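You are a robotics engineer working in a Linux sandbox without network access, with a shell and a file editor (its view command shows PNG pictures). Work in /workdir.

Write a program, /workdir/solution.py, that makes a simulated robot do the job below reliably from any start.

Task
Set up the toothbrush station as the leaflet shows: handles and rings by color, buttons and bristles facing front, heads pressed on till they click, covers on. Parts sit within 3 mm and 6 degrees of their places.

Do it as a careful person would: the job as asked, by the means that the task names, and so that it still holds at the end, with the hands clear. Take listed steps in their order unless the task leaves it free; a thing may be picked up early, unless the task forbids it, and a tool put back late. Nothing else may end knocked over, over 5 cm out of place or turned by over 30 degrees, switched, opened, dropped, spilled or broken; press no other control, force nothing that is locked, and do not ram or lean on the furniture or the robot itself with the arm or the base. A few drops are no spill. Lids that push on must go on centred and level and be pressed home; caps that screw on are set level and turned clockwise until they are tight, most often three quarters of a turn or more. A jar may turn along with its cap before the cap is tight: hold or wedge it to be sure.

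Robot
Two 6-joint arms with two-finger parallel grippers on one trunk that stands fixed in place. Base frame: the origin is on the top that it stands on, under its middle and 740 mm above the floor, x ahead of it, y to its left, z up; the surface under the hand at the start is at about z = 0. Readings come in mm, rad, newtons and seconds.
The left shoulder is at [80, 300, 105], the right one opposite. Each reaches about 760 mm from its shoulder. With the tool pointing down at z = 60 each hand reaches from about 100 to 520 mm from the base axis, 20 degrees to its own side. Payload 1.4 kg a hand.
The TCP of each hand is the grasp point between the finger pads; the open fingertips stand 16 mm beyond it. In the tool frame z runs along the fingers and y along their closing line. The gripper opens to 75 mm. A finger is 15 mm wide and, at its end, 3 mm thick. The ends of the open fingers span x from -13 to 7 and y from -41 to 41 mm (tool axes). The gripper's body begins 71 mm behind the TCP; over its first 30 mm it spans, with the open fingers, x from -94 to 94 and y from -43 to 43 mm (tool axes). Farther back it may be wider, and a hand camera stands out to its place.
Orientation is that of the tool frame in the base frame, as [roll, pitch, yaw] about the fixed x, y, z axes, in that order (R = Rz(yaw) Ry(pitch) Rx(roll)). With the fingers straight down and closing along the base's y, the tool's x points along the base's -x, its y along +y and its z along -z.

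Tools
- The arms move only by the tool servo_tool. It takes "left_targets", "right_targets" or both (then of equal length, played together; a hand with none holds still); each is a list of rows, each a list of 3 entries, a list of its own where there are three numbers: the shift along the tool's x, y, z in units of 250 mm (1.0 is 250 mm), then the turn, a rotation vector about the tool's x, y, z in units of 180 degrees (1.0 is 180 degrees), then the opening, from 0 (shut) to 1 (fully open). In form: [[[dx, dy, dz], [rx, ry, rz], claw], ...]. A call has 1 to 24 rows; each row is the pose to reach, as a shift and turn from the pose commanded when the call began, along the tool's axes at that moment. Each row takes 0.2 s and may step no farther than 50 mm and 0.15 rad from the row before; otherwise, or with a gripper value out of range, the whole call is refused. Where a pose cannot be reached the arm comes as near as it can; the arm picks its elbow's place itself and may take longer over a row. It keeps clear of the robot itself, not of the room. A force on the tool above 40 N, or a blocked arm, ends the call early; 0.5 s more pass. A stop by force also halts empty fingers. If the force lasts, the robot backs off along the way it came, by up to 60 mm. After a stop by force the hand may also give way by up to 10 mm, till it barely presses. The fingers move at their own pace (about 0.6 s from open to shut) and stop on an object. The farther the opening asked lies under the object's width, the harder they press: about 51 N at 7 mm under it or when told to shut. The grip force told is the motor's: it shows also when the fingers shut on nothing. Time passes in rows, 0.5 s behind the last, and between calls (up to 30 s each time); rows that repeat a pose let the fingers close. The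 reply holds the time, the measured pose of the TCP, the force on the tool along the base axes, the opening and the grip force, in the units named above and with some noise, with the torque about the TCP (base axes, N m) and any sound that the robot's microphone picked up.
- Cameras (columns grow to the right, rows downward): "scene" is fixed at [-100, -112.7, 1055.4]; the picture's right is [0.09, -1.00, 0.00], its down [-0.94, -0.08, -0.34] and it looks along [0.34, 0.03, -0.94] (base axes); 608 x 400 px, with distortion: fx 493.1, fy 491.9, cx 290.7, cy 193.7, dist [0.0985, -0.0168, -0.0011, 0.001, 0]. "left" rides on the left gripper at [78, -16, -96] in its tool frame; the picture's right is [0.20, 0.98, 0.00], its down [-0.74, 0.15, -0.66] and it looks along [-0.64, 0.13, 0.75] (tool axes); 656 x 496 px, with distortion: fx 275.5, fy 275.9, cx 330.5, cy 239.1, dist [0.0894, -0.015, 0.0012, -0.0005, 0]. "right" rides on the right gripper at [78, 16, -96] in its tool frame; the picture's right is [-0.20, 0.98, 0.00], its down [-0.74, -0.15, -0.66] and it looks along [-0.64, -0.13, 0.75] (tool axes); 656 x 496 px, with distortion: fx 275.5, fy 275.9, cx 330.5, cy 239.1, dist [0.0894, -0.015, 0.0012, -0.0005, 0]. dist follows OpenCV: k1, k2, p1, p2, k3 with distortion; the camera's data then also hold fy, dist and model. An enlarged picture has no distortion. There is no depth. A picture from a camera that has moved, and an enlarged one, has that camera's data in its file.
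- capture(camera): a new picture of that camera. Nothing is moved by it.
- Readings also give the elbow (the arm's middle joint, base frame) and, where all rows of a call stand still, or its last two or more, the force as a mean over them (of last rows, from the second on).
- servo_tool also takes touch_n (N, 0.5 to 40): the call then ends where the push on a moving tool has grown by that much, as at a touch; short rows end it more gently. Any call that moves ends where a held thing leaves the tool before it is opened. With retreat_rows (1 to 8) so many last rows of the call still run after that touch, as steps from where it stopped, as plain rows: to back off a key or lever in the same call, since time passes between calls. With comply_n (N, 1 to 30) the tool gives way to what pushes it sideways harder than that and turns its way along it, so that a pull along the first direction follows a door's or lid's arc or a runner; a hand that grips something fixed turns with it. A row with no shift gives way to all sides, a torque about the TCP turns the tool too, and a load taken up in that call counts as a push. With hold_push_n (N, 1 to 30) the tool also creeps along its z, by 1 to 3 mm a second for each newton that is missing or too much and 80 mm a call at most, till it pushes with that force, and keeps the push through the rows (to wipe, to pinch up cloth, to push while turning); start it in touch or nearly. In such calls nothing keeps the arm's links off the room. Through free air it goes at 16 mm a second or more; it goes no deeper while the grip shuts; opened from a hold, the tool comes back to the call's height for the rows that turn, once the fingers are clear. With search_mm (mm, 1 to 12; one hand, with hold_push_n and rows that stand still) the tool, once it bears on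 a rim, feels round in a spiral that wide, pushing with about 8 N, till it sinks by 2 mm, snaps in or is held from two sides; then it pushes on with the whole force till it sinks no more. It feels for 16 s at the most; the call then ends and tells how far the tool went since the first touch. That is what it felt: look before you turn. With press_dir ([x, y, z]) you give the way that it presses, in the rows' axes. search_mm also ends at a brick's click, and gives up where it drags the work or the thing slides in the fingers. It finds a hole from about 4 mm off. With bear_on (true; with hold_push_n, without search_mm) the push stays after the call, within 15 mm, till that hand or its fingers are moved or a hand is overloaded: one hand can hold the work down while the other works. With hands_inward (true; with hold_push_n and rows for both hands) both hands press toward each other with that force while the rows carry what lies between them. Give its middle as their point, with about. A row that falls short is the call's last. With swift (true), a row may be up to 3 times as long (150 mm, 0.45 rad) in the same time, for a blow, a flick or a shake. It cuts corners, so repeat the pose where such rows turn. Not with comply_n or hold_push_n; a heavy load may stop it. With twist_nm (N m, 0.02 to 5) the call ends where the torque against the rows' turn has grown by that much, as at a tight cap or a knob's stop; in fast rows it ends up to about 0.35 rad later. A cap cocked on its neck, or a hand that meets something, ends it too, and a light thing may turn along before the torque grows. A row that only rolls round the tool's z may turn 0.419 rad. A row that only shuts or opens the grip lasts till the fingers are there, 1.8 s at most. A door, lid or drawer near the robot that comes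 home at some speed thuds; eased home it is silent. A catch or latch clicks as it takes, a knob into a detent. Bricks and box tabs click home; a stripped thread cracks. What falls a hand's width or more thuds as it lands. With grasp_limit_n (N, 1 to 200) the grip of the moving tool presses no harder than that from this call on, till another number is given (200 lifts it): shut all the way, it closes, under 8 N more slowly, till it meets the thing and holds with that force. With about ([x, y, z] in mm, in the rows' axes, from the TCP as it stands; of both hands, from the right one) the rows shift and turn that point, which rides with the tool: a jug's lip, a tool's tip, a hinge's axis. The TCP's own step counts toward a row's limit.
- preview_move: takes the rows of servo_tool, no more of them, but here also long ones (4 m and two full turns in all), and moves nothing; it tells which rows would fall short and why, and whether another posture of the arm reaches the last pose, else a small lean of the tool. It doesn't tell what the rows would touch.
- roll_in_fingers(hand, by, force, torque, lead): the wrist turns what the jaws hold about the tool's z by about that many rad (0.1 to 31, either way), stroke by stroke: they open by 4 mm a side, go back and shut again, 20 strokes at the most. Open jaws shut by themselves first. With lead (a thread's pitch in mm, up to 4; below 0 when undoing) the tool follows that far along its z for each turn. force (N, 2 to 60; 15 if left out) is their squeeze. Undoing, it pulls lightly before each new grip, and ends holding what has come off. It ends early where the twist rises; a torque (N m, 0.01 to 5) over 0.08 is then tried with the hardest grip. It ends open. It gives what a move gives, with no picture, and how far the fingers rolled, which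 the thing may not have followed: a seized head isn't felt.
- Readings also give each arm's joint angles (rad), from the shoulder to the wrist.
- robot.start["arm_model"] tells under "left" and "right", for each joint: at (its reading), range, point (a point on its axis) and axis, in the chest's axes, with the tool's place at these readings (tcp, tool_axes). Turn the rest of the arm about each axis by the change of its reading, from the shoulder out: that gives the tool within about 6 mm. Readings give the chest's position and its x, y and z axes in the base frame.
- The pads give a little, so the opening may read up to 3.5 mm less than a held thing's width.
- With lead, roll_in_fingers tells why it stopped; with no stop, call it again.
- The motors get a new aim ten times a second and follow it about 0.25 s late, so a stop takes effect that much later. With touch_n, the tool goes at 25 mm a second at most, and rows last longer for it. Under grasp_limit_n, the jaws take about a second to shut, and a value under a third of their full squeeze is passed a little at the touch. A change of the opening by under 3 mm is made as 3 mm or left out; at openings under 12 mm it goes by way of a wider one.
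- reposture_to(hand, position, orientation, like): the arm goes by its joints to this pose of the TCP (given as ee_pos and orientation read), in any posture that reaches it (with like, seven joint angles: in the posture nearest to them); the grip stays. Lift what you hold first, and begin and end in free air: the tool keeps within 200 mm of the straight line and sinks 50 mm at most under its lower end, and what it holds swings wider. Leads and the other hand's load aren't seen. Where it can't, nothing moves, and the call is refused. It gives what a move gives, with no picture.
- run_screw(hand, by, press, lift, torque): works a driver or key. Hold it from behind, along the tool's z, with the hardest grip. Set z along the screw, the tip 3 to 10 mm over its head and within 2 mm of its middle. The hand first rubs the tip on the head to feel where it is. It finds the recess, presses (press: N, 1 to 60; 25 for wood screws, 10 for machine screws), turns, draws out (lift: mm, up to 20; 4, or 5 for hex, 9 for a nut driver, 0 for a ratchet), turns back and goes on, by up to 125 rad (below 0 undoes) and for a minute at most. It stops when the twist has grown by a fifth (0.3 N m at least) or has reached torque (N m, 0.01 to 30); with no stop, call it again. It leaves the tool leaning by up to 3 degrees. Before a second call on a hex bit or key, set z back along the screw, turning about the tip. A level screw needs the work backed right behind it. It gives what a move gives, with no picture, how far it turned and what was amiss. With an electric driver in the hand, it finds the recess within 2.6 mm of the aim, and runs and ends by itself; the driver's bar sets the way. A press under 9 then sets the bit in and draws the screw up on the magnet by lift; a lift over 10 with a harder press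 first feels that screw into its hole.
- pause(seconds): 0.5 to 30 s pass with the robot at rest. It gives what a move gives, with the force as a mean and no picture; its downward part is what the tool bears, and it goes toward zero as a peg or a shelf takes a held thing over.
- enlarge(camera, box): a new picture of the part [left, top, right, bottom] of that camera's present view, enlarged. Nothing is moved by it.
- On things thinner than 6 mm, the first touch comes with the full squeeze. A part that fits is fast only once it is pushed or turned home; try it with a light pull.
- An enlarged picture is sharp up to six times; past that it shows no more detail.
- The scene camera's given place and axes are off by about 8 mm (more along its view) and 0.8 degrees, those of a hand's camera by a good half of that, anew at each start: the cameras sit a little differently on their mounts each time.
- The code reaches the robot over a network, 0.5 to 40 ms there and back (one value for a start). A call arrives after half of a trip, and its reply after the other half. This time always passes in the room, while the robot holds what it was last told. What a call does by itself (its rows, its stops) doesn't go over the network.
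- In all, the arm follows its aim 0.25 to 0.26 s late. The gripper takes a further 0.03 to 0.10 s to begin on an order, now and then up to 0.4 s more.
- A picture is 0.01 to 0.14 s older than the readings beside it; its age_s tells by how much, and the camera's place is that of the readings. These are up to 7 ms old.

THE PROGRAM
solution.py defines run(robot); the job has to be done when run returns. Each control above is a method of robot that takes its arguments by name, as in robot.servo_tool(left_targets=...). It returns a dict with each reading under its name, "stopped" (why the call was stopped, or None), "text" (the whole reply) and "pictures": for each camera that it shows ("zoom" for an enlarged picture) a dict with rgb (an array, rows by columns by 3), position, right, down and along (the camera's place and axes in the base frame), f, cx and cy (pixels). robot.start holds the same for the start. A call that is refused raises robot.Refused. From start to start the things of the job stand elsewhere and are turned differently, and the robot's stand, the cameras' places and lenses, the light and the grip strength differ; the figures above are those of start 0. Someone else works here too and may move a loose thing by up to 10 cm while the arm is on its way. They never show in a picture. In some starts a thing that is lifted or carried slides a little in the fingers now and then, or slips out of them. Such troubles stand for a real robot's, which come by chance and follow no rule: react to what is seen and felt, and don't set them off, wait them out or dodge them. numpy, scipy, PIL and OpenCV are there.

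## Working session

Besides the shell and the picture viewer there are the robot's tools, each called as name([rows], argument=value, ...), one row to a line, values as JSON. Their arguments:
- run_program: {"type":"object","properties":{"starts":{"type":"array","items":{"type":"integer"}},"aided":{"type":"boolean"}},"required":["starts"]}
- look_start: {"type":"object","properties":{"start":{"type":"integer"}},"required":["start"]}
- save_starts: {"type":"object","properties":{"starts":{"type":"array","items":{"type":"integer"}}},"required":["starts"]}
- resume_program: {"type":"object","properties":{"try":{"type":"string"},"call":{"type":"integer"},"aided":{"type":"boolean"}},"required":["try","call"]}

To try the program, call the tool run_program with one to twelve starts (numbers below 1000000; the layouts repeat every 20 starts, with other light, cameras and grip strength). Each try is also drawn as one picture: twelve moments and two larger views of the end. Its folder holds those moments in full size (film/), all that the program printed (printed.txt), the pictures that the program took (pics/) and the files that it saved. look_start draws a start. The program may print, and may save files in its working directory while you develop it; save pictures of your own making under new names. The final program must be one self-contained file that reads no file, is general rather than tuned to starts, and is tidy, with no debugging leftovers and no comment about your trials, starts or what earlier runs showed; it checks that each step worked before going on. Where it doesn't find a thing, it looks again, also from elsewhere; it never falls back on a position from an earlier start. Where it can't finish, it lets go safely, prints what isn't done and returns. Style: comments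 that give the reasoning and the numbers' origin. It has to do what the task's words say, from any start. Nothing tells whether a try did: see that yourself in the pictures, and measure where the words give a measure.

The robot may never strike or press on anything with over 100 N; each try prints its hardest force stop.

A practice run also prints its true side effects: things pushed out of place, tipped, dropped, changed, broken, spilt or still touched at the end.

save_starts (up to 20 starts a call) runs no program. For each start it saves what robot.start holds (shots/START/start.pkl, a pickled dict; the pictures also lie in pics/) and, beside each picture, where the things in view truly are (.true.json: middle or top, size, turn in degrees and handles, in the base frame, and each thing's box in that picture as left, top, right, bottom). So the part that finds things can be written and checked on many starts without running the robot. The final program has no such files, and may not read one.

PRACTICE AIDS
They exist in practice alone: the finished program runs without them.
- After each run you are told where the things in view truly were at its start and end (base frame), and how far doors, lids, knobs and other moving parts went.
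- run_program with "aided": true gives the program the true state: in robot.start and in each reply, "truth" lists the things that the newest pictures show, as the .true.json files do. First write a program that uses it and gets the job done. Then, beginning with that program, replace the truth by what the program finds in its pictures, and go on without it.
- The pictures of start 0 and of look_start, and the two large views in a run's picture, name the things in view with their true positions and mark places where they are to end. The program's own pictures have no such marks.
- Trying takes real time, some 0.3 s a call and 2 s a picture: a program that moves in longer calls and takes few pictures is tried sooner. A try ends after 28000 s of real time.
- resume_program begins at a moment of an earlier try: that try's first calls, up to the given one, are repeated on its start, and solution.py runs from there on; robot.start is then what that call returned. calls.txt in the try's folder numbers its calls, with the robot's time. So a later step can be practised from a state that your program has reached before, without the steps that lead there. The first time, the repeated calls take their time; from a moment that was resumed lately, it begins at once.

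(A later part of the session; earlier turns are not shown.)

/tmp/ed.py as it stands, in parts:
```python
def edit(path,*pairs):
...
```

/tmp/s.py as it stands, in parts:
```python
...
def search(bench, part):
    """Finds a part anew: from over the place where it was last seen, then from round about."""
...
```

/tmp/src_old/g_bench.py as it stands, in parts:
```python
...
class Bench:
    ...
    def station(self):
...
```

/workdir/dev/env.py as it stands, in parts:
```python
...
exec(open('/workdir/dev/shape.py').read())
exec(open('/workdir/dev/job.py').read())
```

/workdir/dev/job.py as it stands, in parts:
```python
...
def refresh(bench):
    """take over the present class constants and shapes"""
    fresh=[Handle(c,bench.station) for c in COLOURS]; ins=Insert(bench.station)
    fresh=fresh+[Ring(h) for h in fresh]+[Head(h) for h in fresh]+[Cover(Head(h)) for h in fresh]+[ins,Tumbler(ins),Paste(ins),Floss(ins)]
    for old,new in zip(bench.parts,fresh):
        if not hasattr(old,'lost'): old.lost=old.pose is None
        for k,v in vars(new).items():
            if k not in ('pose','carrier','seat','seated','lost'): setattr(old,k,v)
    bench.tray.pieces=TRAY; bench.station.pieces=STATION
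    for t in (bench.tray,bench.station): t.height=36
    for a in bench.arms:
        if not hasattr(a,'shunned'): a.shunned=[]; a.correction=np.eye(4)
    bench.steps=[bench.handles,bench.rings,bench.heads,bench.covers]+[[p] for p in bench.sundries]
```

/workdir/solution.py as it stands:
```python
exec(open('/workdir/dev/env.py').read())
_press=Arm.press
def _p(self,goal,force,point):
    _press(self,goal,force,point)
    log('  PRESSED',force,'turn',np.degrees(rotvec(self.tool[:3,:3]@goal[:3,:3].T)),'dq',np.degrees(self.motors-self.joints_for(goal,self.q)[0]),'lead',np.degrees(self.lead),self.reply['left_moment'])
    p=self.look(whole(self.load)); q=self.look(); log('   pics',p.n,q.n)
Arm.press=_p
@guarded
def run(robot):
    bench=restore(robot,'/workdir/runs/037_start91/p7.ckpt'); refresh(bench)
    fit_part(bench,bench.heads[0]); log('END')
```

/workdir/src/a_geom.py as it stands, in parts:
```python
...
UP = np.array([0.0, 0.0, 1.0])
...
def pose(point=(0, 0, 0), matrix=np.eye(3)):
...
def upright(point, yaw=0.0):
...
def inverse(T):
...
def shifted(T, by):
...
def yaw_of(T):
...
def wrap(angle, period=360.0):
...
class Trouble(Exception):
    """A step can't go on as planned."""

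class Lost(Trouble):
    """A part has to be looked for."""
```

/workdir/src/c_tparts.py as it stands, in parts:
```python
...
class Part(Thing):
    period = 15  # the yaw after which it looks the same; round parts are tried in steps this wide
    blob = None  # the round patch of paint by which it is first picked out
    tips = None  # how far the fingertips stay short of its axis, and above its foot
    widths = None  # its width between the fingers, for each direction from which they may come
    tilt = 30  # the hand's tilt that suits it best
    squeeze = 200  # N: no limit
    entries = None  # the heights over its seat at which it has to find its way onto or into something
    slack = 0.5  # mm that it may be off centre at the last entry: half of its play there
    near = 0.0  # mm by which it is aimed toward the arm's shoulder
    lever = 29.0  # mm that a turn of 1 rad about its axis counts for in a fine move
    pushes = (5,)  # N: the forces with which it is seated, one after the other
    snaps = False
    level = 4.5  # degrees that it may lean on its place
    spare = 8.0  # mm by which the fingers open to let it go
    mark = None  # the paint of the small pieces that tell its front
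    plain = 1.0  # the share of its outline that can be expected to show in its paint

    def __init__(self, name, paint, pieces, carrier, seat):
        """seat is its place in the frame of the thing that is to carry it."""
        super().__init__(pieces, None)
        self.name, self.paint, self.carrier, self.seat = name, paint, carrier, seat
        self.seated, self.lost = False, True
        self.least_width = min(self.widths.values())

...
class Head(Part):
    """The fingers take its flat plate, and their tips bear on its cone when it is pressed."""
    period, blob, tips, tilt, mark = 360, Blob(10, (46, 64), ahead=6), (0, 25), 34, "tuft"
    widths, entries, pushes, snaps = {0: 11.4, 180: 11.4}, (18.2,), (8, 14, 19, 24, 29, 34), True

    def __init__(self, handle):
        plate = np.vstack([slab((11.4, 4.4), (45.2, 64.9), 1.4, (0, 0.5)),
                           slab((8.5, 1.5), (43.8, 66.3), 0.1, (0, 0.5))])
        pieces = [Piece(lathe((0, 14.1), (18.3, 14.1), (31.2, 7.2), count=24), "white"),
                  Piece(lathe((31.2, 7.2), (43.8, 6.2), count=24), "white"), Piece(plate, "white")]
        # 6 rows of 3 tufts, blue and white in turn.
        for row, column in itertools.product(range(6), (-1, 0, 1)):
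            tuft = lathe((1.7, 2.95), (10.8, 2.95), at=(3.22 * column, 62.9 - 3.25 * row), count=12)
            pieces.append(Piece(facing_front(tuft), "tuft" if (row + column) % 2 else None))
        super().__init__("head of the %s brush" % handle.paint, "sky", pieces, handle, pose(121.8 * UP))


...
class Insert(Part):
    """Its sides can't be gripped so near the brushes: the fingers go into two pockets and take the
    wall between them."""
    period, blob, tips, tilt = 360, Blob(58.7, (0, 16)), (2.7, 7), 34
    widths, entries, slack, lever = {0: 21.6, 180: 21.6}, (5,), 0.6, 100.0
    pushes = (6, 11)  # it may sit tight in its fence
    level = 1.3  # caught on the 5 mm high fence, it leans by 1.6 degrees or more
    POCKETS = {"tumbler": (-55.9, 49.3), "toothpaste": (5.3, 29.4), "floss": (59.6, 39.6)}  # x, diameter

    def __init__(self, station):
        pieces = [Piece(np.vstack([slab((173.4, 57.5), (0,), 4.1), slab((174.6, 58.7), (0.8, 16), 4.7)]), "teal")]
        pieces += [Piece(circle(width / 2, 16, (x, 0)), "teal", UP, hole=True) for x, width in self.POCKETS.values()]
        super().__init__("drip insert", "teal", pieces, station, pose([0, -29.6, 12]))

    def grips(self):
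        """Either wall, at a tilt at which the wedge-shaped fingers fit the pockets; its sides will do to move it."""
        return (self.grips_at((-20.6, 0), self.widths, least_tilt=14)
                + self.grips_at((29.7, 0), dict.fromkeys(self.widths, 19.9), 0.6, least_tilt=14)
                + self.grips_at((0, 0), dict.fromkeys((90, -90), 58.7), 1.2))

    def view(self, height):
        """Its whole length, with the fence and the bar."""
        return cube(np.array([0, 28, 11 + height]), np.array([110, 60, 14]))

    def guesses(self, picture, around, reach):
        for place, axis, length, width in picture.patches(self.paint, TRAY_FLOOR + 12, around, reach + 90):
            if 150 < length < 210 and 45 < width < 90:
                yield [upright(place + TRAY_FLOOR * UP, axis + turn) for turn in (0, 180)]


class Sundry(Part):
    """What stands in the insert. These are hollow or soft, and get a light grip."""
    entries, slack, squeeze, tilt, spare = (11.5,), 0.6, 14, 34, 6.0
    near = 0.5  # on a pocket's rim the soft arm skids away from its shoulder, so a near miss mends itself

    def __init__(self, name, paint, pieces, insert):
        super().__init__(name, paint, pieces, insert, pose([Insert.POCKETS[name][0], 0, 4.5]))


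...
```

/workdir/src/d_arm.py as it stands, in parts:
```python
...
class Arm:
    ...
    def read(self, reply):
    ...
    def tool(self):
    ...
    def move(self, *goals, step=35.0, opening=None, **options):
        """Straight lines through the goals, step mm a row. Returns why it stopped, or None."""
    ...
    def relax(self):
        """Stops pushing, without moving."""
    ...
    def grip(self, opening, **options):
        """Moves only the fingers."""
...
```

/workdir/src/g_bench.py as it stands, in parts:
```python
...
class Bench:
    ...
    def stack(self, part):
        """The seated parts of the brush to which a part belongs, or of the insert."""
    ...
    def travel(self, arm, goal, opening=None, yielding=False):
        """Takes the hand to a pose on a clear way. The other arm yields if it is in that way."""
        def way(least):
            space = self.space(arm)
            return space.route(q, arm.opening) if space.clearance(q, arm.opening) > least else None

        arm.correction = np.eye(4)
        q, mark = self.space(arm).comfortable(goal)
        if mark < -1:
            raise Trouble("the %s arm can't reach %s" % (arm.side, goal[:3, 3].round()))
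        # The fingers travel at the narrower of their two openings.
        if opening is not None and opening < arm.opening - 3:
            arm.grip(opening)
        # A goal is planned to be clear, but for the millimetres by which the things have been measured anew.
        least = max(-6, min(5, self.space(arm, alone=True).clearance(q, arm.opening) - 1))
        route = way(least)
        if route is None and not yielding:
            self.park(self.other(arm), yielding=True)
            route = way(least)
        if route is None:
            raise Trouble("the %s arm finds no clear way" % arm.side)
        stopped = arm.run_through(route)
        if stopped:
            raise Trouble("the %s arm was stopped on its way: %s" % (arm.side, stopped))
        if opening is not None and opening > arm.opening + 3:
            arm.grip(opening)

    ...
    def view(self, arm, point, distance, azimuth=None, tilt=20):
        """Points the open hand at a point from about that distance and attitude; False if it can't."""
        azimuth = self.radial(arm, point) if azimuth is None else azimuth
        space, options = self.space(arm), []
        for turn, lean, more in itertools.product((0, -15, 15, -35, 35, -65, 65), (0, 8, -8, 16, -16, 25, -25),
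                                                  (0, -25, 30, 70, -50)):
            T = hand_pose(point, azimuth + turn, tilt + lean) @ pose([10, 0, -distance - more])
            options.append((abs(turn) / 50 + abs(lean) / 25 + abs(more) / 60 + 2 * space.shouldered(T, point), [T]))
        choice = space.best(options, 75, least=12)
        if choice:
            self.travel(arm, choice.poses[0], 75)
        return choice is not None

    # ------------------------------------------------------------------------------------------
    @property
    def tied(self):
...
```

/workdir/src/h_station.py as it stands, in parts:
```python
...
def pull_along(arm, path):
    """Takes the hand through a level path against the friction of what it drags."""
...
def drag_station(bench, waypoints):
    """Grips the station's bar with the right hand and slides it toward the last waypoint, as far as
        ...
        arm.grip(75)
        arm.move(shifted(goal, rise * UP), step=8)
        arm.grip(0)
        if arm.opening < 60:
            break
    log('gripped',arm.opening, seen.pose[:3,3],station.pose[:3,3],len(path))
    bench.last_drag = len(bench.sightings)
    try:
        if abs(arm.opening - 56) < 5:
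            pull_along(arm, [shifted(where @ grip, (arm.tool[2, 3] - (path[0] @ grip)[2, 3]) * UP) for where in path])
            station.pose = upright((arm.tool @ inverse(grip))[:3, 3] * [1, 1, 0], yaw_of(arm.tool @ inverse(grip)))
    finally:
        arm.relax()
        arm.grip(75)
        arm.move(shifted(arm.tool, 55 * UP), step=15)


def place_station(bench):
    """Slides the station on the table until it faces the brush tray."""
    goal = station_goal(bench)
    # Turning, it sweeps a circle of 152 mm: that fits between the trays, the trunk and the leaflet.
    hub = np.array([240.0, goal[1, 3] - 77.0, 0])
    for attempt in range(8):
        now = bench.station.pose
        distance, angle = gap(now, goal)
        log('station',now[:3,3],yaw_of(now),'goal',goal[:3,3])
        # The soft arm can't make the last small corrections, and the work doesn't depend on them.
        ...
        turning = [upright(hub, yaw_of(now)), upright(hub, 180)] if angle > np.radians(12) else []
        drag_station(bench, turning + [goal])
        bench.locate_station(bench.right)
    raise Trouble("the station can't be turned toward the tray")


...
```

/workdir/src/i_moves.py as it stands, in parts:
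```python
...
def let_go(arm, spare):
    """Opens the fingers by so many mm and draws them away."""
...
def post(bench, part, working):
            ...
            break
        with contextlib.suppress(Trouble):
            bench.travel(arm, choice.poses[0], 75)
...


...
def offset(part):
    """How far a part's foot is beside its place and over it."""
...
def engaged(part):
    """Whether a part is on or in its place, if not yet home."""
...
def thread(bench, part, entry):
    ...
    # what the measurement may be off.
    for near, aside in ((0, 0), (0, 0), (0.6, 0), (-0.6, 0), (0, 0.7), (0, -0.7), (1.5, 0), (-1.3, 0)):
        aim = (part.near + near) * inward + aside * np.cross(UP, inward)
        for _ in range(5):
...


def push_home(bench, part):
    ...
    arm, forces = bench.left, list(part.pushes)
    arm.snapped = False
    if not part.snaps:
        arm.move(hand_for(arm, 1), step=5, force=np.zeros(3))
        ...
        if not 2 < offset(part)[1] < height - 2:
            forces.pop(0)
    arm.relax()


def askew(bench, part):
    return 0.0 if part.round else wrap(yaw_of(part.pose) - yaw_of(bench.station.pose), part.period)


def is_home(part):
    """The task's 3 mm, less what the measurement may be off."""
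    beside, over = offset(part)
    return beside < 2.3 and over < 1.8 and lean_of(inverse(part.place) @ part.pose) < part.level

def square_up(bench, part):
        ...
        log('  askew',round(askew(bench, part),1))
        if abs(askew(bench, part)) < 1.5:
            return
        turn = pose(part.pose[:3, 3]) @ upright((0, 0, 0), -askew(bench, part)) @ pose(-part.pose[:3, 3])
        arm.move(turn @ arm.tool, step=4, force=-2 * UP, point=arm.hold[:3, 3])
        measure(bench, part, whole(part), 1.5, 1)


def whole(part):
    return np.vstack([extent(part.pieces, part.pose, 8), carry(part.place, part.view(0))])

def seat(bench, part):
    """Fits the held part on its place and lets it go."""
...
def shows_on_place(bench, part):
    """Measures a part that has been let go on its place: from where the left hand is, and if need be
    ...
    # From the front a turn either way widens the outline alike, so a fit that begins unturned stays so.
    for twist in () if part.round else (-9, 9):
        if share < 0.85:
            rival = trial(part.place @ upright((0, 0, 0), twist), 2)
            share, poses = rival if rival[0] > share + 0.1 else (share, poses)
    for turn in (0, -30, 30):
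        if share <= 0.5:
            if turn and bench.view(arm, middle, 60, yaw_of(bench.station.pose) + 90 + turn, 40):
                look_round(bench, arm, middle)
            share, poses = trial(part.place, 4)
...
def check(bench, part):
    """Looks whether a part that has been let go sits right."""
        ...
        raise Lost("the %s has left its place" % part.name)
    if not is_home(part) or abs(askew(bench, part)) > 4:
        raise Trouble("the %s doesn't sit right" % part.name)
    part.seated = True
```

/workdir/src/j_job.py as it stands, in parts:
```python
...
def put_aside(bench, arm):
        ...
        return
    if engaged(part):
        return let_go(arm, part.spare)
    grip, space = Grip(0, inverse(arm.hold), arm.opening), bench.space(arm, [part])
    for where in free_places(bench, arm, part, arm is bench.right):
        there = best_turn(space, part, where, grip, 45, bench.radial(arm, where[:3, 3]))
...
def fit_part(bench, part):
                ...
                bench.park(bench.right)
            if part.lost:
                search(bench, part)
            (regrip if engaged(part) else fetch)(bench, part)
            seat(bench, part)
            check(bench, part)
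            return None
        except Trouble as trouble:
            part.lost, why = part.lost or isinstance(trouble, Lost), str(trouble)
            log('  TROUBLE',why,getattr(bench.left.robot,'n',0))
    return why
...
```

```bash
cd /workdir; cat dev/ed.py; cp -r src bak/src_run037; cat > /tmp/e.py <<'E'
exec(open('/workdir/dev/ed.py').read())
edit('src/a_geom.py','''class Lost(Trouble):
    """A part has to be looked for."""''','''class Lost(Trouble):
    """A part has to be looked for."""


class Blocked(Trouble):
    """An arm can't get where it should."""''')
edit('src/d_arm.py','''raise Trouble("the %s arm can't reach''','''raise Blocked("the %s arm can't reach''')
edit('src/g_bench.py','''raise Trouble("the %s arm can't reach''','''raise Blocked("the %s arm can't reach''',
 '''raise Trouble("the %s arm finds''','''raise Blocked("the %s arm finds''',
 '''raise Trouble("the %s arm was stopped''','''raise Blocked("the %s arm was stopped''',
 '''        if choice:
            self.travel(arm, choice.poses[0], 75)
        return choice is not None
''','''        if choice:
            with contextlib.suppress(Blocked):
                self.travel(arm, choice.poses[0], 75)
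                return True
        return False
''')
edit('src/h_station.py','''        drag_station(bench, turning + [goal])
''','''        with contextlib.suppress(Blocked):  # the next grip goes on from wherever this one has got to
            drag_station(bench, turning + [goal])
''','''    try:
        if abs(arm.opening - 56) < 5:
            pull_along(arm, [shifted(where @ grip, (arm.tool[2, 3] - (path[0] @ grip)[2, 3]) * UP) for where in path])
            station.pose = upright((arm.tool @ inverse(grip))[:3, 3] * [1, 1, 0], yaw_of(arm.tool @ inverse(grip)))
    finally:
        arm.relax()
        arm.grip(75)
        arm.move(shifted(arm.tool, 55 * UP), step=15)
''','''    if abs(arm.opening - 56) < 5:
        with contextlib.suppress(Blocked):
            pull_along(arm, [shifted(where @ grip, (arm.tool[2, 3] - (path[0] @ grip)[2, 3]) * UP) for where in path])
        station.pose = upright((arm.tool @ inverse(grip))[:3, 3] * [1, 1, 0], yaw_of(arm.tool @ inverse(grip)))
    arm.relax()
    arm.grip(75)
    arm.move(shifted(arm.tool, 55 * UP), step=15)
''')
edit('src/i_moves.py','with contextlib.suppress(Trouble):','with contextlib.suppress(Blocked):',
'''    for near, aside in ((0, 0), (0, 0), (0.6, 0), (-0.6, 0), (0, 0.7), (0, -0.7), (1.5, 0), (-1.3, 0)):
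''','''    for near, aside in ((0, 0), (0, 0), (0.7, 0), (-0.6, 0), (1.5, 0), (0, 0.7), (0, -0.7), (2.3, 0), (-1.4, 0)):
''',
'''def askew(bench, part):
    return 0.0 if part.round else wrap(yaw_of(part.pose) - yaw_of(bench.station.pose), part.period)
''','''def askew(bench, part):
    """Degrees by which a part is turned from the way the station faces.

    A head can snap on a few degrees askew, and then turns only with its handle: the two share that error."""
    pair = [part, part.carrier if part.snaps else part]
    return 0.0 if part.round else np.mean([wrap(yaw_of(each.pose) - yaw_of(bench.station.pose), part.period)
                                           for each in pair])
''',
'''        if abs(askew(bench, part)) < 1.5:
            return
        turn = pose(part.pose[:3, 3]) @ upright((0, 0, 0), -askew(bench, part)) @ pose(-part.pose[:3, 3])
        arm.move(turn @ arm.tool, step=4, force=-2 * UP, point=arm.hold[:3, 3])
''','''        if abs(askew(bench, part)) < 1.5:
            return
        turn = pose(part.pose[:3, 3]) @ upright((0, 0, 0), -askew(bench, part)) @ pose(-part.pose[:3, 3])
        before = yaw_of(part.pose)
        arm.move(turn @ arm.tool, step=4, force=-2 * UP, point=arm.hold[:3, 3])
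        for other in bench.stack(part) * part.snaps:
            other.pose = other.pose @ upright((0, 0, 0), yaw_of(part.pose) - before)
''',
'''def whole(part):''','''def sits_right(bench, part):
    return is_home(part) and abs(askew(bench, part)) < part.straight


def whole(part):''',
'''    for twist in () if part.round else (-9, 9):
''','''    for twist in (0,) if part.round else (0, -9, 9):
''',
'''    for turn in (0, -30, 30):
        if share <= 0.5:
            if turn and bench.view(arm, middle, 60, yaw_of(bench.station.pose) + 90 + turn, 40):
''','''    for turn in (None, -30, 30, 0):
        if share <= 0.5:
            if turn is not None and bench.view(arm, middle, 60, yaw_of(bench.station.pose) + 90 + turn, 40):
''',
'''    if not is_home(part) or abs(askew(bench, part)) > 4:
        raise Trouble("the %s doesn't sit right" % part.name)
    part.seated = True
''','''    if not sits_right(bench, part):
        raise Trouble("the %s doesn't sit right" % part.name)


def recover(bench, part):
    """Finds a lost part: on its place if it was last seen there, or else on the table."""
    there = part.pose is not None and offset(part)[0] < 30 and shows_on_place(bench, part)
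    if not there:
        search(bench, part)
    part.lost = False
''')
edit('src/c_tparts.py','''    level = 4.5  # degrees that it may lean on its place
''','''    level = 4.5  # degrees that it may lean on its place
    straight = 4.0  # degrees that it may be askew there: the task's 6, less what the measurement may be off
''','''    widths, entries, pushes, snaps = {0: 11.4, 180: 11.4}, (18.2,), (8, 14, 19, 24, 29, 34), True
''','''    widths, entries, pushes, snaps = {0: 11.4, 180: 11.4}, (18.2,), (8, 14, 19, 24, 29, 34), True
    straight = 2.4  # as a mean with its handle
''','''    slack = 0.5  # mm that it may be off centre at the last entry: half of its play there
    near = 0.0  # mm by which it is aimed toward the arm's shoulder
''','''    slack = 0.5  # mm that it may be off centre at the last entry: half of its play there
    # mm by which it is aimed toward the arm's shoulder. Caught on a rim, the soft arm skids away from
    # its shoulder, so a near miss mends itself.
    near = 0.0
''','''    widths, entries, slack, lever = {0: 21.6, 180: 21.6}, (5,), 0.6, 100.0
''','''    widths, entries, slack, near, lever = {0: 21.6, 180: 21.6}, (5,), 0.6, 0.6, 100.0
''','''    entries, slack, squeeze, tilt, spare = (11.5,), 0.6, 14, 34, 6.0
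    near = 0.5  # on a pocket's rim the soft arm skids away from its shoulder, so a near miss mends itself
''','''    entries, slack, near, squeeze, tilt, spare = (11.5,), 0.6, 0.6, 14, 34, 6.0
''')
edit('src/j_job.py','''    if engaged(part):
        return let_go(arm, part.spare)
''','''    if engaged(part):
        part.lost = True  # it may sink home by itself
        return let_go(arm, part.spare)
''','''            if part.lost:
                search(bench, part)
            (regrip if engaged(part) else fetch)(bench, part)
            seat(bench, part)
            check(bench, part)
            return None
''','''            if part.lost:
                recover(bench, part)
            if not sits_right(bench, part):
                (regrip if engaged(part) else fetch)(bench, part)
                seat(bench, part)
                check(bench, part)
            part.seated = True
            return None
''')
E
python3 /tmp/e.py; grep -n "def seat" -A22 src/i_moves.py
```

```text
def edit(path,*pairs):
    s=open('/workdir/'+path).read()
    for a,b in zip(pairs[::2],pairs[1::2]):
        assert s.count(a)==1,(path,s.count(a),a[:70])
        s=s.replace(a,b)
    open('/workdir/'+path,'w').write(s)
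def between(path,a,b,new):
    s=open('/workdir/'+path).read(); i=s.index(a); j=s.index(b,i) if b else len(s)
    open('/workdir/'+path,'w').write(s[:i]+new+s[j:])
461:def seat(bench, part):
462-    """Fits the held part on its place and lets it go."""
463-    arm = bench.left
464-    for attempt in range(3):
465-        if not engaged(part):
466-            bring(bench, part)
467-        if all(thread(bench, part, entry) for entry in part.entries
468-               if offset(part)[1] > entry - 3 or (attempt and entry == part.entries[-1] and not part.snaps)):
469-            push_home(bench, part)
470-            measure(bench, part, whole(part), 1.5, 2)
471-            if arm.snapped or is_home(part):
472-                square_up(bench, part)
473-                let_go(arm, part.spare)
474-                return
475-        else:
476-            draw_off(arm)
477-    draw_off(arm)
478-    raise Trouble("the %s doesn't go onto its place" % part.name)
479-
480-
481-def regrip(bench, part):
482-    """Takes hold again of a part that is on its place but not right."""
483-    grips = fitting_grips(bench, part)
```

```bash
cd /workdir; cat > /tmp/e.py <<'E'
exec(open('/workdir/dev/ed.py').read())
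edit('src/i_moves.py','''    arm.snapped = False
    if not part.snaps:''','''    arm.snapped = part.snapped and is_home(part)
    if not part.snaps:''','''            forces.pop(0)
    arm.relax()
''','''            forces.pop(0)
    part.snapped |= arm.snapped and part.snaps
    arm.relax()
''','''            if arm.snapped or is_home(part):
''','''            if part.snapped or is_home(part):  # drawn off, a head that has snapped on would bring its handle along
''')
edit('src/c_tparts.py','''        self.seated, self.lost = False, True
''','''        self.seated, self.snapped, self.lost = False, False, True
''')
edit('src/j_job.py','''        except Trouble as trouble:
            part.lost, why''','''        except (Trouble, bench.left.robot.Refused) as trouble:
            part.lost, why''')
edit('dev/job.py',"('pose','carrier','seat','seated','lost')","('pose','carrier','seat','seated','lost')+('snapped',)*hasattr(old,'snapped')")
E
python3 /tmp/e.py; cat dev/build.py; cat dev/shape.py | head -30; cat dev/dry.py
```

```text
# src/*.py -> a self-contained file (default solution.py)
import glob,sys,re,ast
text=''.join(open(f).read() for f in sorted(glob.glob('/workdir/src/*.py')))
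lines=[l for l in text.splitlines() if not re.match(r'\s*log\(',l) and not l.rstrip().endswith('# LOG')]
text='\n'.join(lines)+'\n'; tree=ast.parse(text)
open(sys.argv[1] if len(sys.argv)>1 else '/workdir/solution.py','w').write(text)
# lint: long lines, names assigned and never read, undefined globals
import builtins,symtable
print(len(lines),'lines;','too long:',[i+1 for i,l in enumerate(lines) if len(l)>124])
loads=[n.id for n in ast.walk(tree) if isinstance(n,ast.Name) and isinstance(n.ctx,ast.Load)]+[n.attr for n in ast.walk(tree) if isinstance(n,ast.Attribute) and isinstance(n.ctx,ast.Load)]
for f in ast.walk(tree):
    if isinstance(f,(ast.FunctionDef,ast.ClassDef)) and f.name not in loads and not f.name.startswith('__') and f.name!='run': print('unused def',f.name)
    if isinstance(f,ast.FunctionDef):
        rd={n.id for n in ast.walk(f) if isinstance(n,ast.Name) and isinstance(n.ctx,ast.Load)}
        wr={n.id for n in ast.walk(f) if isinstance(n,ast.Name) and isinstance(n.ctx,ast.Store)}|{a.arg for a in f.args.args}
        if wr-rd-{'_','self'}: print('unused in',f.name,wr-rd-{'_','self'})
top=symtable.symtable(text,'s','exec'); known={s.get_name() for s in top.get_symbols() if s.is_assigned() or s.is_imported() or s.is_namespace()}
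print('unused globals',[k for k in known if k not in loads and k!='run'])
def walk(t):
    for s in t.get_symbols():
        if s.is_global() and s.get_name() not in known and not hasattr(builtins,s.get_name()): print('undefined',s.get_name(),t.get_name())
    for c in t.get_children(): walk(c)
walk(top)
# shape calibration: shapefit(make, params, groups); group = dict(pics=[...], pose=T, fixed=[Thing...], make_args=(), sd=(shift,turn))
def shapefit(make,params,groups,reaches=(2,1.2,.8,.6),psd=1.0):
    names=list(params); p=np.array([params[k] for k in names],float); p0=p.copy()
    def mv(T,x,piv): return pose(piv+x[:3],rot(x[3:]))@pose(-piv)@T
    for reach in reaches:
        obs=[]; off=len(p); slots=[]
        for g in groups:
            g['thing']=Thing(make(dict(zip(names,p)),*g.get('args',())),g['pose']); allt=[g['thing']]+g.get('fixed',[])
            g['piv']=g['pose'][:3,3].copy(); g['o']=off; off+=6*(1+len(g['pics']))
            for k,pic in enumerate(g['pics']):
                for ti,t in enumerate(allt):
                    for pi,pc in enumerate(t.pieces):
                        if not pc.paint: continue
                        X,N=pic.outline(t,pc,allt+g.get('hide',[]))
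                        if len(X):
                            f,w=pic.edges(X,N,pc.paint,reach); sc=pic.focal[0]/np.linalg.norm(X-pic.eye,axis=1)
                            ok=w>0.5
                            if ok.any(): obs.append((g,k,ti,pi,f[ok],N[ok]*(-1 if pc.hole else 1),1/(0.1*sc[ok]+0.5)))
        def res(x):
            out=[(x[:len(p)]+p-p0)/psd]; P=dict(zip(names,p+x[:len(p)])); cache={}
            for g in groups:
                o=g['o']; s,t=g.get('sd',(5,2)); sd=np.r_[np.ones(3)*s,np.ones(3)*np.radians(t)]; out.append(x[o:o+6]/sd)
                out.append(x[o+6:o+6+6*len(g['pics'])]/np.tile([5,5,5,.02,.02,.02] if g.get('fixed') else [.3,.3,.3,.003,.003,.003],len(g['pics'])))
            for g,k,ti,pi,f,N,w in obs:
                o=g['o']; a=g.get('args',())
                if a not in cache: cache[a]=make(P,*a,corners=True)
                C=carry(mv(g['pose'],x[o:o+6],g['piv']),cache[a][pi]) if ti==0 else carry(g['fixed'][ti-1].pose,g['fixed'][ti-1].pieces[pi].corners)
                pic=g['pics'][k]; u=pic.pixels(carry(inverse(mv(pic.pose,x[o+6+6*k:o+12+6*k],g['piv'])),C))
                out.append(((u@N.T).max(0)-(f*N).sum(1))*w)
            return np.concatenate(out)
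# geometry-only dry run from a setup checkpoint: dry.py ckpt[:seed] ...   (seed>0 shuffles loose parts like "someone else")
exec(open('/workdir/dev/env.py').read())
import re
LOG=[]
def log(*a): LOG.append(' '.join(map(str,a)))
def checkpoint(*a): pass
def report(*a): pass
def _send(self,*a,**k): return None
def _set(self,q):
    self.q=self.motors=np.array(q); self.posted=False
    if self.load is not None: self.load.pose=self.tool@self.hold
def _follow(self,path,**k):
    if self.load is None: self.opening=self.claw*75
    fine=len(path)>0 and sys._getframe(1).f_code.co_name=='move'
    ign=[] if not fine or CUR[0] is None else B.touching(CUR[0])
    sp=B.space(self,ign); line=[self.q]+list(path); g=[sp.clearance(a+(b-a)*t,self.opening) for a,b in zip(line,line[1:]) for t in (.5,1)]
    if min(g)<(-1 if fine else 3): NOTE.append(f"{self.side[0]} {sys._getframe(2).f_code.co_name}<{sys._getframe(3).f_code.co_name} gap {min(g):.0f}")
    _set(self,path[-1])
def _nudge(self,goal,point=None,learn=True): _set(self,self.joints_for(goal,self.q)[0])
def _grip(self,opening,**k):
    self.claw=opening/75
    if opening: self.load=None; self.opening=min(75,opening)
    else: self.opening=sys._getframe(1).f_locals['grip'].width-1
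Arm.follow=_follow; Arm.nudge=_nudge; Arm.grip=_grip; Arm.relax=lambda s:None
Arm.press=lambda s,goal,f,p:(_nudge(s,hand_for(s,0)),setattr(s,'snapped',s.load.snaps))
def examine(*a): return 0.9
def look_round(*a): return None
def check_neighbours(*a): pass
def measure(b,part,*a):
    if b.left.load is not part: part.pose=part.place
    return .9,.9
def watch(bench,part,working):
    if not post(bench,part,working):
        NOTE.append('no post')
        if os.environ.get('V'):
            import pickle as P
            class Pk(P.Pickler):
                def persistent_id(s,o): return ('cls',o.__name__) if isinstance(o,type) and globals().get(o.__name__) is o else None
            spy=bench.left.robot
            for a in bench.arms: a.robot=None
            Pk(open(f'/workdir/runs/nopost_{name[-1]}.ckpt','wb')).dump((0,bench))
            for a in bench.arms: a.robot=spy
    return True
def search(bench,part): part.lost=False; NOTE.append('search')
_travel=Bench.travel
def blockers(sp,q,op):
    g=sp.gaps(q,op); i=g.argmin(); return round(g[i],1),(sp.middles[i].round() if i<len(sp.solids) else ['own','camera','table'][i-len(sp.solids)])
def travel(self,arm,goal,opening=None,yielding=False):
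    try: _travel(self,arm,goal,opening,yielding)
    except Trouble:
        sp=self.space(arm); q,m=sp.comfortable(goal)
        if os.environ.get('V'): print('  NOWAY',arm.side,sys._getframe(1).f_code.co_name,arm.load and arm.load.name,'from',arm.tool[:3,3],np.round(attitude_of(arm.tool)),arm.q,blockers(sp,arm.q,arm.opening),'to',goal[:3,3],np.round(attitude_of(goal)),q,m,blockers(sp,q,arm.opening),'other',self.other(arm).tool[:3,3])
        raise
Bench.travel=travel
_grasp=grasp
def grasp(bench,arm,part,grip):
    try: _grasp(bench,arm,part,grip)
    except Trouble as e:
        if os.environ.get('V') and 'side' in str(e):
            sp=bench.space(arm,[part])
            for h in (0,20):
                q,m=sp.comfortable(shifted(part.pose@grip.pose,h*UP)); print('  SIDE',part.pose[:3,3],attitude_of(part.pose@grip.pose),m,blockers(sp,q,grip.width+10),bench.other(arm).tool[:3,3])
        raise
def relayout(B,s,rng):
    import json
    T={}
    for f in glob.glob(f'/workdir/shots/{s}/**/*.true.json',recursive=True):
        d=json.load(open(f)); d=d if isinstance(d,list) else d.get('things',d)
        for t in d: T.setdefault(t['name'],t)
    x,y={2:(403,95),5:(403,240),6:(403,240),11:(353,190),17:(353,190),13:(353,290)}.get(s,(403,190))
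    new=upright(np.array([x,y,0])+rng.normal(size=3)*[4,4,0],-90); D=new@inverse(B.tray.pose); B.tray.pose=new; B.zones['bins'].pose=new
    for p in B.parts[:16]:
        if p.pose is not None: p.pose=D@p.pose
    off=rng.normal(size=3)*[4,4,0]
    for p,n in zip(B.sundries,('drip insert','rinsing tumbler','travel toothpaste','floss pot')):
        t=T.get(n,{'centre':[270,-282],'yaw':-83}); p.pose=upright(np.array([*t['centre'][:2],4])+off,t['yaw'])
    for a in B.arms: a.q=a.joints_for(PARKS[a.side])[0]
FROM=int(os.environ.get('FROM',0))
for arg in sys.argv[1:]:
    name,seed=(arg+':0').split(':')[:2]; B=ckpt(name+'/setup'); refresh(B); rng=np.random.default_rng(int(seed)); CUR=[None]; t0=time.time(); out=[]
    if os.environ.get('LAY'): pass
    if arg.count(':')==2: relayout(B,int(arg.split(':')[2]),rng)
    B.station.pose=station_goal(B)@upright(rng.normal(size=3)*[4,4,0]*(int(seed)>0),rng.normal()*1.5*(int(seed)>0))
    for a in B.arms: a.correction=np.eye(4); a.motors=a.q
    for part in B.parts:
        if part.pose is None: out.append('unfound '+part.name); part.seated=True; part.pose=part.place
    for part in B.parts[:FROM]: part.pose=part.place; part.seated=True
    if int(seed)>0 and int(seed)<100:
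        for part in rng.choice(B.rings+B.covers+B.sundries,3,replace=False):
            for _ in range(200*(not part.seated)):
                T=upright(part.pose[:3,3]+heading(rng.uniform(0,360))*rng.uniform(40,100),yaw_of(part.pose)+rng.uniform(-40,40))
                if part not in B.sundries: T[2,3]=TRAY_FLOOR*B.on_tray(T[:3,3])
                if T[0,3]>150 and B.space(B.left,[part],alone=True).gap_to(carry(T,skin(part.pieces,6)))>6: part.pose=T; os.environ.get('V') and print('  moved',part.name,carry(inverse(B.tray.pose),T[:3,3]).round(),T[:3,3].round()); break
    for parts in B.steps[:int(os.environ.get("TO",9))]:
      for _ in range(2):
        for part in parts:
            if part.seated: continue
            NOTE=[]; LOG.clear(); CUR[0]=part; why=_fit_part(B,part)
            NOTE+=[l.split()[1][0]+'-hop' for l in LOG if 'restage' in l]+[l[10:-4] for l in LOG if 'TROUBLE' in l]+['mark '+l.split()[1] for l in LOG if l.startswith('  plan') and float(l.split()[1])<1.5]
            if part in B.sundries and NOTE==['r-hop'] and part is not B.sundries[0]: NOTE=[]
            if os.environ.get('W'): NOTE+=[re.sub(r'np.float64|\s+|\.\d+',' ',l[9:]) for l in LOG if 'restage' in l]
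            if NOTE: out.append(part.name.replace(' of the','').replace(' brush','')+': '+', '.join(k+('x%d'%len(list(g))).replace('x1','') for k,g in itertools.groupby(NOTE)))
    print('==',arg,sum(p.seated for p in B.parts),f'{time.time()-t0:.0f}s |',' ; '.join(out)[:700],flush=True)
```

```bash
cd /workdir && ls && wc -l src/*.py && cat dev/build.py && cat dev/env.py && cat dev/harness.py && cat dev/job.py
```

```text
bak
dev
pics
runs
shots
solution.py
src
start0
v
    11 src/a_about.py
   157 src/a_geom.py
   335 src/b_vision.py
    51 src/c_shapes.py
   209 src/c_tparts.py
   261 src/d_arm.py
   193 src/e_space.py
    91 src/f_calibrate.py
   206 src/g_bench.py
   198 src/g_find.py
   168 src/h_station.py
   530 src/i_moves.py
    95 src/j_job.py
  2505 total
# src/*.py -> a self-contained file (default solution.py)
import glob,sys,re,ast
text=''.join(open(f).read() for f in sorted(glob.glob('/workdir/src/*.py')))
lines=[l for l in text.splitlines() if not re.match(r'\s*log\(',l) and not l.rstrip().endswith('# LOG')]
text='\n'.join(lines)+'\n'; tree=ast.parse(text)
open(sys.argv[1] if len(sys.argv)>1 else '/workdir/solution.py','w').write(text)
# lint: long lines, names assigned and never read, undefined globals
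import builtins,symtable
print(len(lines),'lines;','too long:',[i+1 for i,l in enumerate(lines) if len(l)>124])
loads=[n.id for n in ast.walk(tree) if isinstance(n,ast.Name) and isinstance(n.ctx,ast.Load)]+[n.attr for n in ast.walk(tree) if isinstance(n,ast.Attribute) and isinstance(n.ctx,ast.Load)]
for f in ast.walk(tree):
    if isinstance(f,(ast.FunctionDef,ast.ClassDef)) and f.name not in loads and not f.name.startswith('__') and f.name!='run': print('unused def',f.name)
    if isinstance(f,ast.FunctionDef):
        rd={n.id for n in ast.walk(f) if isinstance(n,ast.Name) and isinstance(n.ctx,ast.Load)}
        wr={n.id for n in ast.walk(f) if isinstance(n,ast.Name) and isinstance(n.ctx,ast.Store)}|{a.arg for a in f.args.args}
        if wr-rd-{'_','self'}: print('unused in',f.name,wr-rd-{'_','self'})
top=symtable.symtable(text,'s','exec'); known={s.get_name() for s in top.get_symbols() if s.is_assigned() or s.is_imported() or s.is_namespace()}
print('unused globals',[k for k in known if k not in loads and k!='run'])
def walk(t):
    for s in t.get_symbols():
        if s.is_global() and s.get_name() not in known and not hasattr(builtins,s.get_name()): print('undefined',s.get_name(),t.get_name())
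    for c in t.get_children(): walk(c)
walk(top)
# loads the sources into the caller's globals:  exec(open('/workdir/dev/env.py').read())
import sys,time,pickle,glob,os
sys.path.insert(0,'/workdir/dev')
for _f in sorted(glob.glob('/workdir/src/*.py')): exec(compile(open(_f).read(),_f,'exec'))
np.set_printoptions(precision=2,suppress=True,linewidth=200)
def log(*a):
    with open('log.txt','a') as f: print(*a,file=f)
def truth(reply,name):
    return [t for t in reply['truth'] if name in t['name']]
def draw(pic,things,scale=1.0,color=(0,255,255),im=None):
    if im is None: im=(np.clip(pic.levels[0][...,::-1],0,1)*255).astype(np.uint8).copy()
    for t in things:
        for p in t.pieces:
            X,_=pic.outline(t,p,things)
            if len(X):
                for u in pic.project(X): cv2.circle(im,(int(u[0]*8),int(u[1]*8)),8,color,-1,16,3)
    return im if scale==1 else cv2.resize(im,None,fx=scale,fy=scale,interpolation=cv2.INTER_AREA)
exec(open('/workdir/dev/harness.py').read())
def overlay(pic,things,others=(),reach=1.0):
    im=(np.clip(pic.levels[0][...,::-1],0,1)**0.7*255).astype(np.uint8).copy()
    for t in things:
        for p in t.pieces:
            if not p.paint: continue
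            X,N=pic.outline(t,p,list(things)+list(others))
            if len(X):
                f,w=pic.edges(X,N,p.paint,reach,t.on_top(X))
                for u,v,k in zip(pic.project(X),f,w):
                    good=k>0.5 and np.linalg.norm(u-v)<1+0.3*pic.focal[0]/np.linalg.norm(X[0]-pic.eye)
                    cv2.circle(im,(int(u[0]*8),int(u[1]*8)),10,(0,255,0) if good else (0,255,255) if k>0.5 else (0,0,255),-1,16,3)
    return im
def profile(pic,T,hs,r0,span=4,px=12):
    """rectified picture of the plane through the axis facing the camera (x right, h up)"""
    away=unit((T[:3,3]-pic.eye)-T[:3,2]*((T[:3,3]-pic.eye)@T[:3,2])); side=np.cross(away,T[:3,2])
    xs=np.arange(-r0-span,r0+span,1/px); H=np.arange(hs[1],hs[0],-1/px)
    P=T[:3,3]+xs[None,:,None]*side+H[:,None,None]*T[:3,2]
    im=(np.clip(pic.sample(pic.project(P))[...,::-1],0,1)**0.7*255).astype(np.uint8).copy()
    for h in range(int(np.ceil(hs[0])),int(hs[1])+1):
        y=int((hs[1]-h)*px); cv2.line(im,(0,y),(10 if h%5 else 22,y),(0,255,255),1)
        if h%5==0: cv2.putText(im,str(h),(24,y+4),0,.4,(0,255,255))
    for x in range(-int(r0+span),int(r0+span)+1):
        u=int((x+r0+span)*px); cv2.line(im,(u,0),(u,8 if x%5 else 18),(0,255,255),1)
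    return im
exec(open('/workdir/dev/shape.py').read())
exec(open('/workdir/dev/job.py').read())
# dev wrapper: counts calls, logs, checkpoints
import traceback
class Spy:
    def __init__(s,robot,n=0): s._r=robot; s.n=n; s.start=robot.start; s.Refused=robot.Refused; s.truth={}; s.cost={}; s.last=robot.start; s.note(robot.start)
    def note(s,r):
        s.last=r
        if 'truth' in r: s.seen=r['truth']
    def __getattr__(s,k):
        if k.startswith('_'): raise AttributeError(k)
        f=getattr(s._r,k)
        def g(**a):
            s.n+=1; t=time.time(); r=f(**a); s.note(r)
            if k=='servo_tool' and 'out of reach' in r['text']: log('   TEXT',s.n,r['text'][:260].replace('\n',' '),np.round(r['left_joint angles' if 'left_targets' in a else 'right_joint angles'],2).tolist())
            c=s.cost.setdefault(k,[0,0]); c[0]+=1; c[1]+=time.time()-t; return r
        return g
def checkpoint(bench,name):
    spy=bench.left.robot
    for a in bench.arms: a.robot=None
    import pickle as P
    class Pk(P.Pickler):
        def persistent_id(s,o): return ('cls',o.__name__) if isinstance(o,type) and globals().get(o.__name__) is o else None
    with open(f'{name}.ckpt','wb') as f: Pk(f).dump((spy.n,bench))
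    for a in bench.arms: a.robot=spy
    log('CHECKPOINT',name,'call',spy.n,'clock',spy.last.get('clock'),{k:(v[0],round(v[1])) for k,v in spy.cost.items()},'cpu',round(time.process_time()))
def restore(robot,path):
    import pickle as P
    class Up(P.Unpickler):
        def persistent_load(s,p): return globals()[p[1]]
    n,bench=Up(open(path,'rb')).load(); spy=Spy(robot,n)
    for a in bench.arms: a.robot=spy
    return bench
def guarded(f):
    def run(robot):
        try: f(robot)
        except Exception: log(traceback.format_exc()); print(traceback.format_exc()[-300:])
    return run
_look=Arm.look
def _saving_look(self,*a,**k):
    p=_look(self,*a,**k); spy=self.robot
    if isinstance(spy,Spy):
        os.makedirs('looks',exist_ok=True); shot=next(iter(spy.last['pictures'].values())); p.n=spy.n
        d={k:v for k,v in shot.items() if k!='rgb'}; d['png']=cv2.imencode('.png',np.asarray(shot['rgb']))[1]
        pickle.dump((d,p.pose,self.tool,self.opening,self.white,self.side,spy.last.get('truth')),open(f'looks/{spy.n:04d}.pkl','wb'))
    return p
Arm.look=_saving_look
_send=Arm.send
def _logging_send(self,*a,**k):
    r=_send(self,*a,**k)
    if r and isinstance(self.robot,Spy): log('   STOP call',self.robot.n,self.side,r,self.tool[:3,3],self.force)
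    return r
Arm.send=_logging_send
def rundir(run,start=''): return sorted(glob.glob(f'/workdir/runs/{int(run):03d}_start{start}' + ('*' if start=='' else '')))[-1]
def load(run,start,n):
    d,T,tool,opening,white,side,tr=pickle.load(open(f'{rundir(run,start)}/looks/{n:04d}.pkl','rb')); d['rgb']=cv2.imdecode(d['png'],1)
    p=Picture(d,T,fingers_at(tool,opening),white); p.tool=tool; p.white=white; p.side=side; p.truth=tr; p.n=n; return p
def looks(run,start): return [int(f[-8:-4]) for f in sorted(glob.glob(f'{rundir(run,start)}/looks/*.pkl'))]

def report(bench,part):
    """truth of a part against its carrier (aided runs)"""
    seen=getattr(bench.left.robot,'seen',None)
    if seen:
        near=[t for t in seen if np.linalg.norm(np.array(t['centre'][:2])-part.pose[:2,3])<30 or 'station' in t['name']]
        log('  TRUTH',[(t['name'].split()[-1],*[round(v) for v in t['centre']],round(t['yaw']),t['tilt']) for t in near])
_rt=Arm.run_through
def _logging_rt(self,way,*a,**k):
    r=_rt(self,way,*a,**k)
    if r:
        for w in way: log('   WAY',np.round(w,2).tolist(),self.links(w)[0][:3,3])
        log('   AT',np.round(self.q,2).tolist())
    return r
Arm.run_through=_logging_rt
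def report(bench,part):
    """truth of a part against its carrier (aided runs)"""
    seen=getattr(bench.left.robot,'seen',None)
    if seen:
        near=[t for t in seen if np.linalg.norm(np.array(t['centre'][:2])-part.pose[:2,3])<30 or 'station' in t['name']]
        log('  TRUTH',[(t['name'].split()[-1],*[round(v) for v in t['centre']],round(t['yaw']),t['tilt']) for t in near])
_fit_part,_set_up,_run,_inspect=fit_part,set_up,run,inspect
def fit_part(bench,part):
    log('PART',part.name); why=_fit_part(bench,part); log('DONE' if why is None else 'FAILED',part.name,why)
    if part.pose is not None: report(bench,part)
    checkpoint(bench,'p%d'%bench.parts.index(part)+('' if why is None else 'f'))
    return why
def set_up(bench):
    if bench.station.pose is None: _set_up(bench); checkpoint(bench,'setup')
def inspect(bench):
    log('PART inspect'); _inspect(bench); checkpoint(bench,'inspect')
def full(robot,path=None):
    """the real run(), from the start or from a checkpoint"""
    global Bench
    if path:
        bench=restore(robot,path); refresh(bench); spy=bench.left.robot; cls=Bench
        def again(robot):
            global Bench
            Bench=cls; return bench
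        Bench=again
    else: spy=Spy(robot)
    _run(spy); log('END',spy.n,spy.last.get('clock'))
def refresh(bench):
    """take over the present class constants and shapes"""
    fresh=[Handle(c,bench.station) for c in COLOURS]; ins=Insert(bench.station)
    fresh=fresh+[Ring(h) for h in fresh]+[Head(h) for h in fresh]+[Cover(Head(h)) for h in fresh]+[ins,Tumbler(ins),Paste(ins),Floss(ins)]
    for old,new in zip(bench.parts,fresh):
        if not hasattr(old,'lost'): old.lost=old.pose is None
        for k,v in vars(new).items():
            if k not in ('pose','carrier','seat','seated','lost')+('snapped',)*hasattr(old,'snapped'): setattr(old,k,v)
    bench.tray.pieces=TRAY; bench.station.pieces=STATION
    for t in (bench.tray,bench.station): t.height=36
    for a in bench.arms:
        if not hasattr(a,'shunned'): a.shunned=[]; a.correction=np.eye(4)
    bench.steps=[bench.handles,bench.rings,bench.heads,bench.covers]+[[p] for p in bench.sundries]
```

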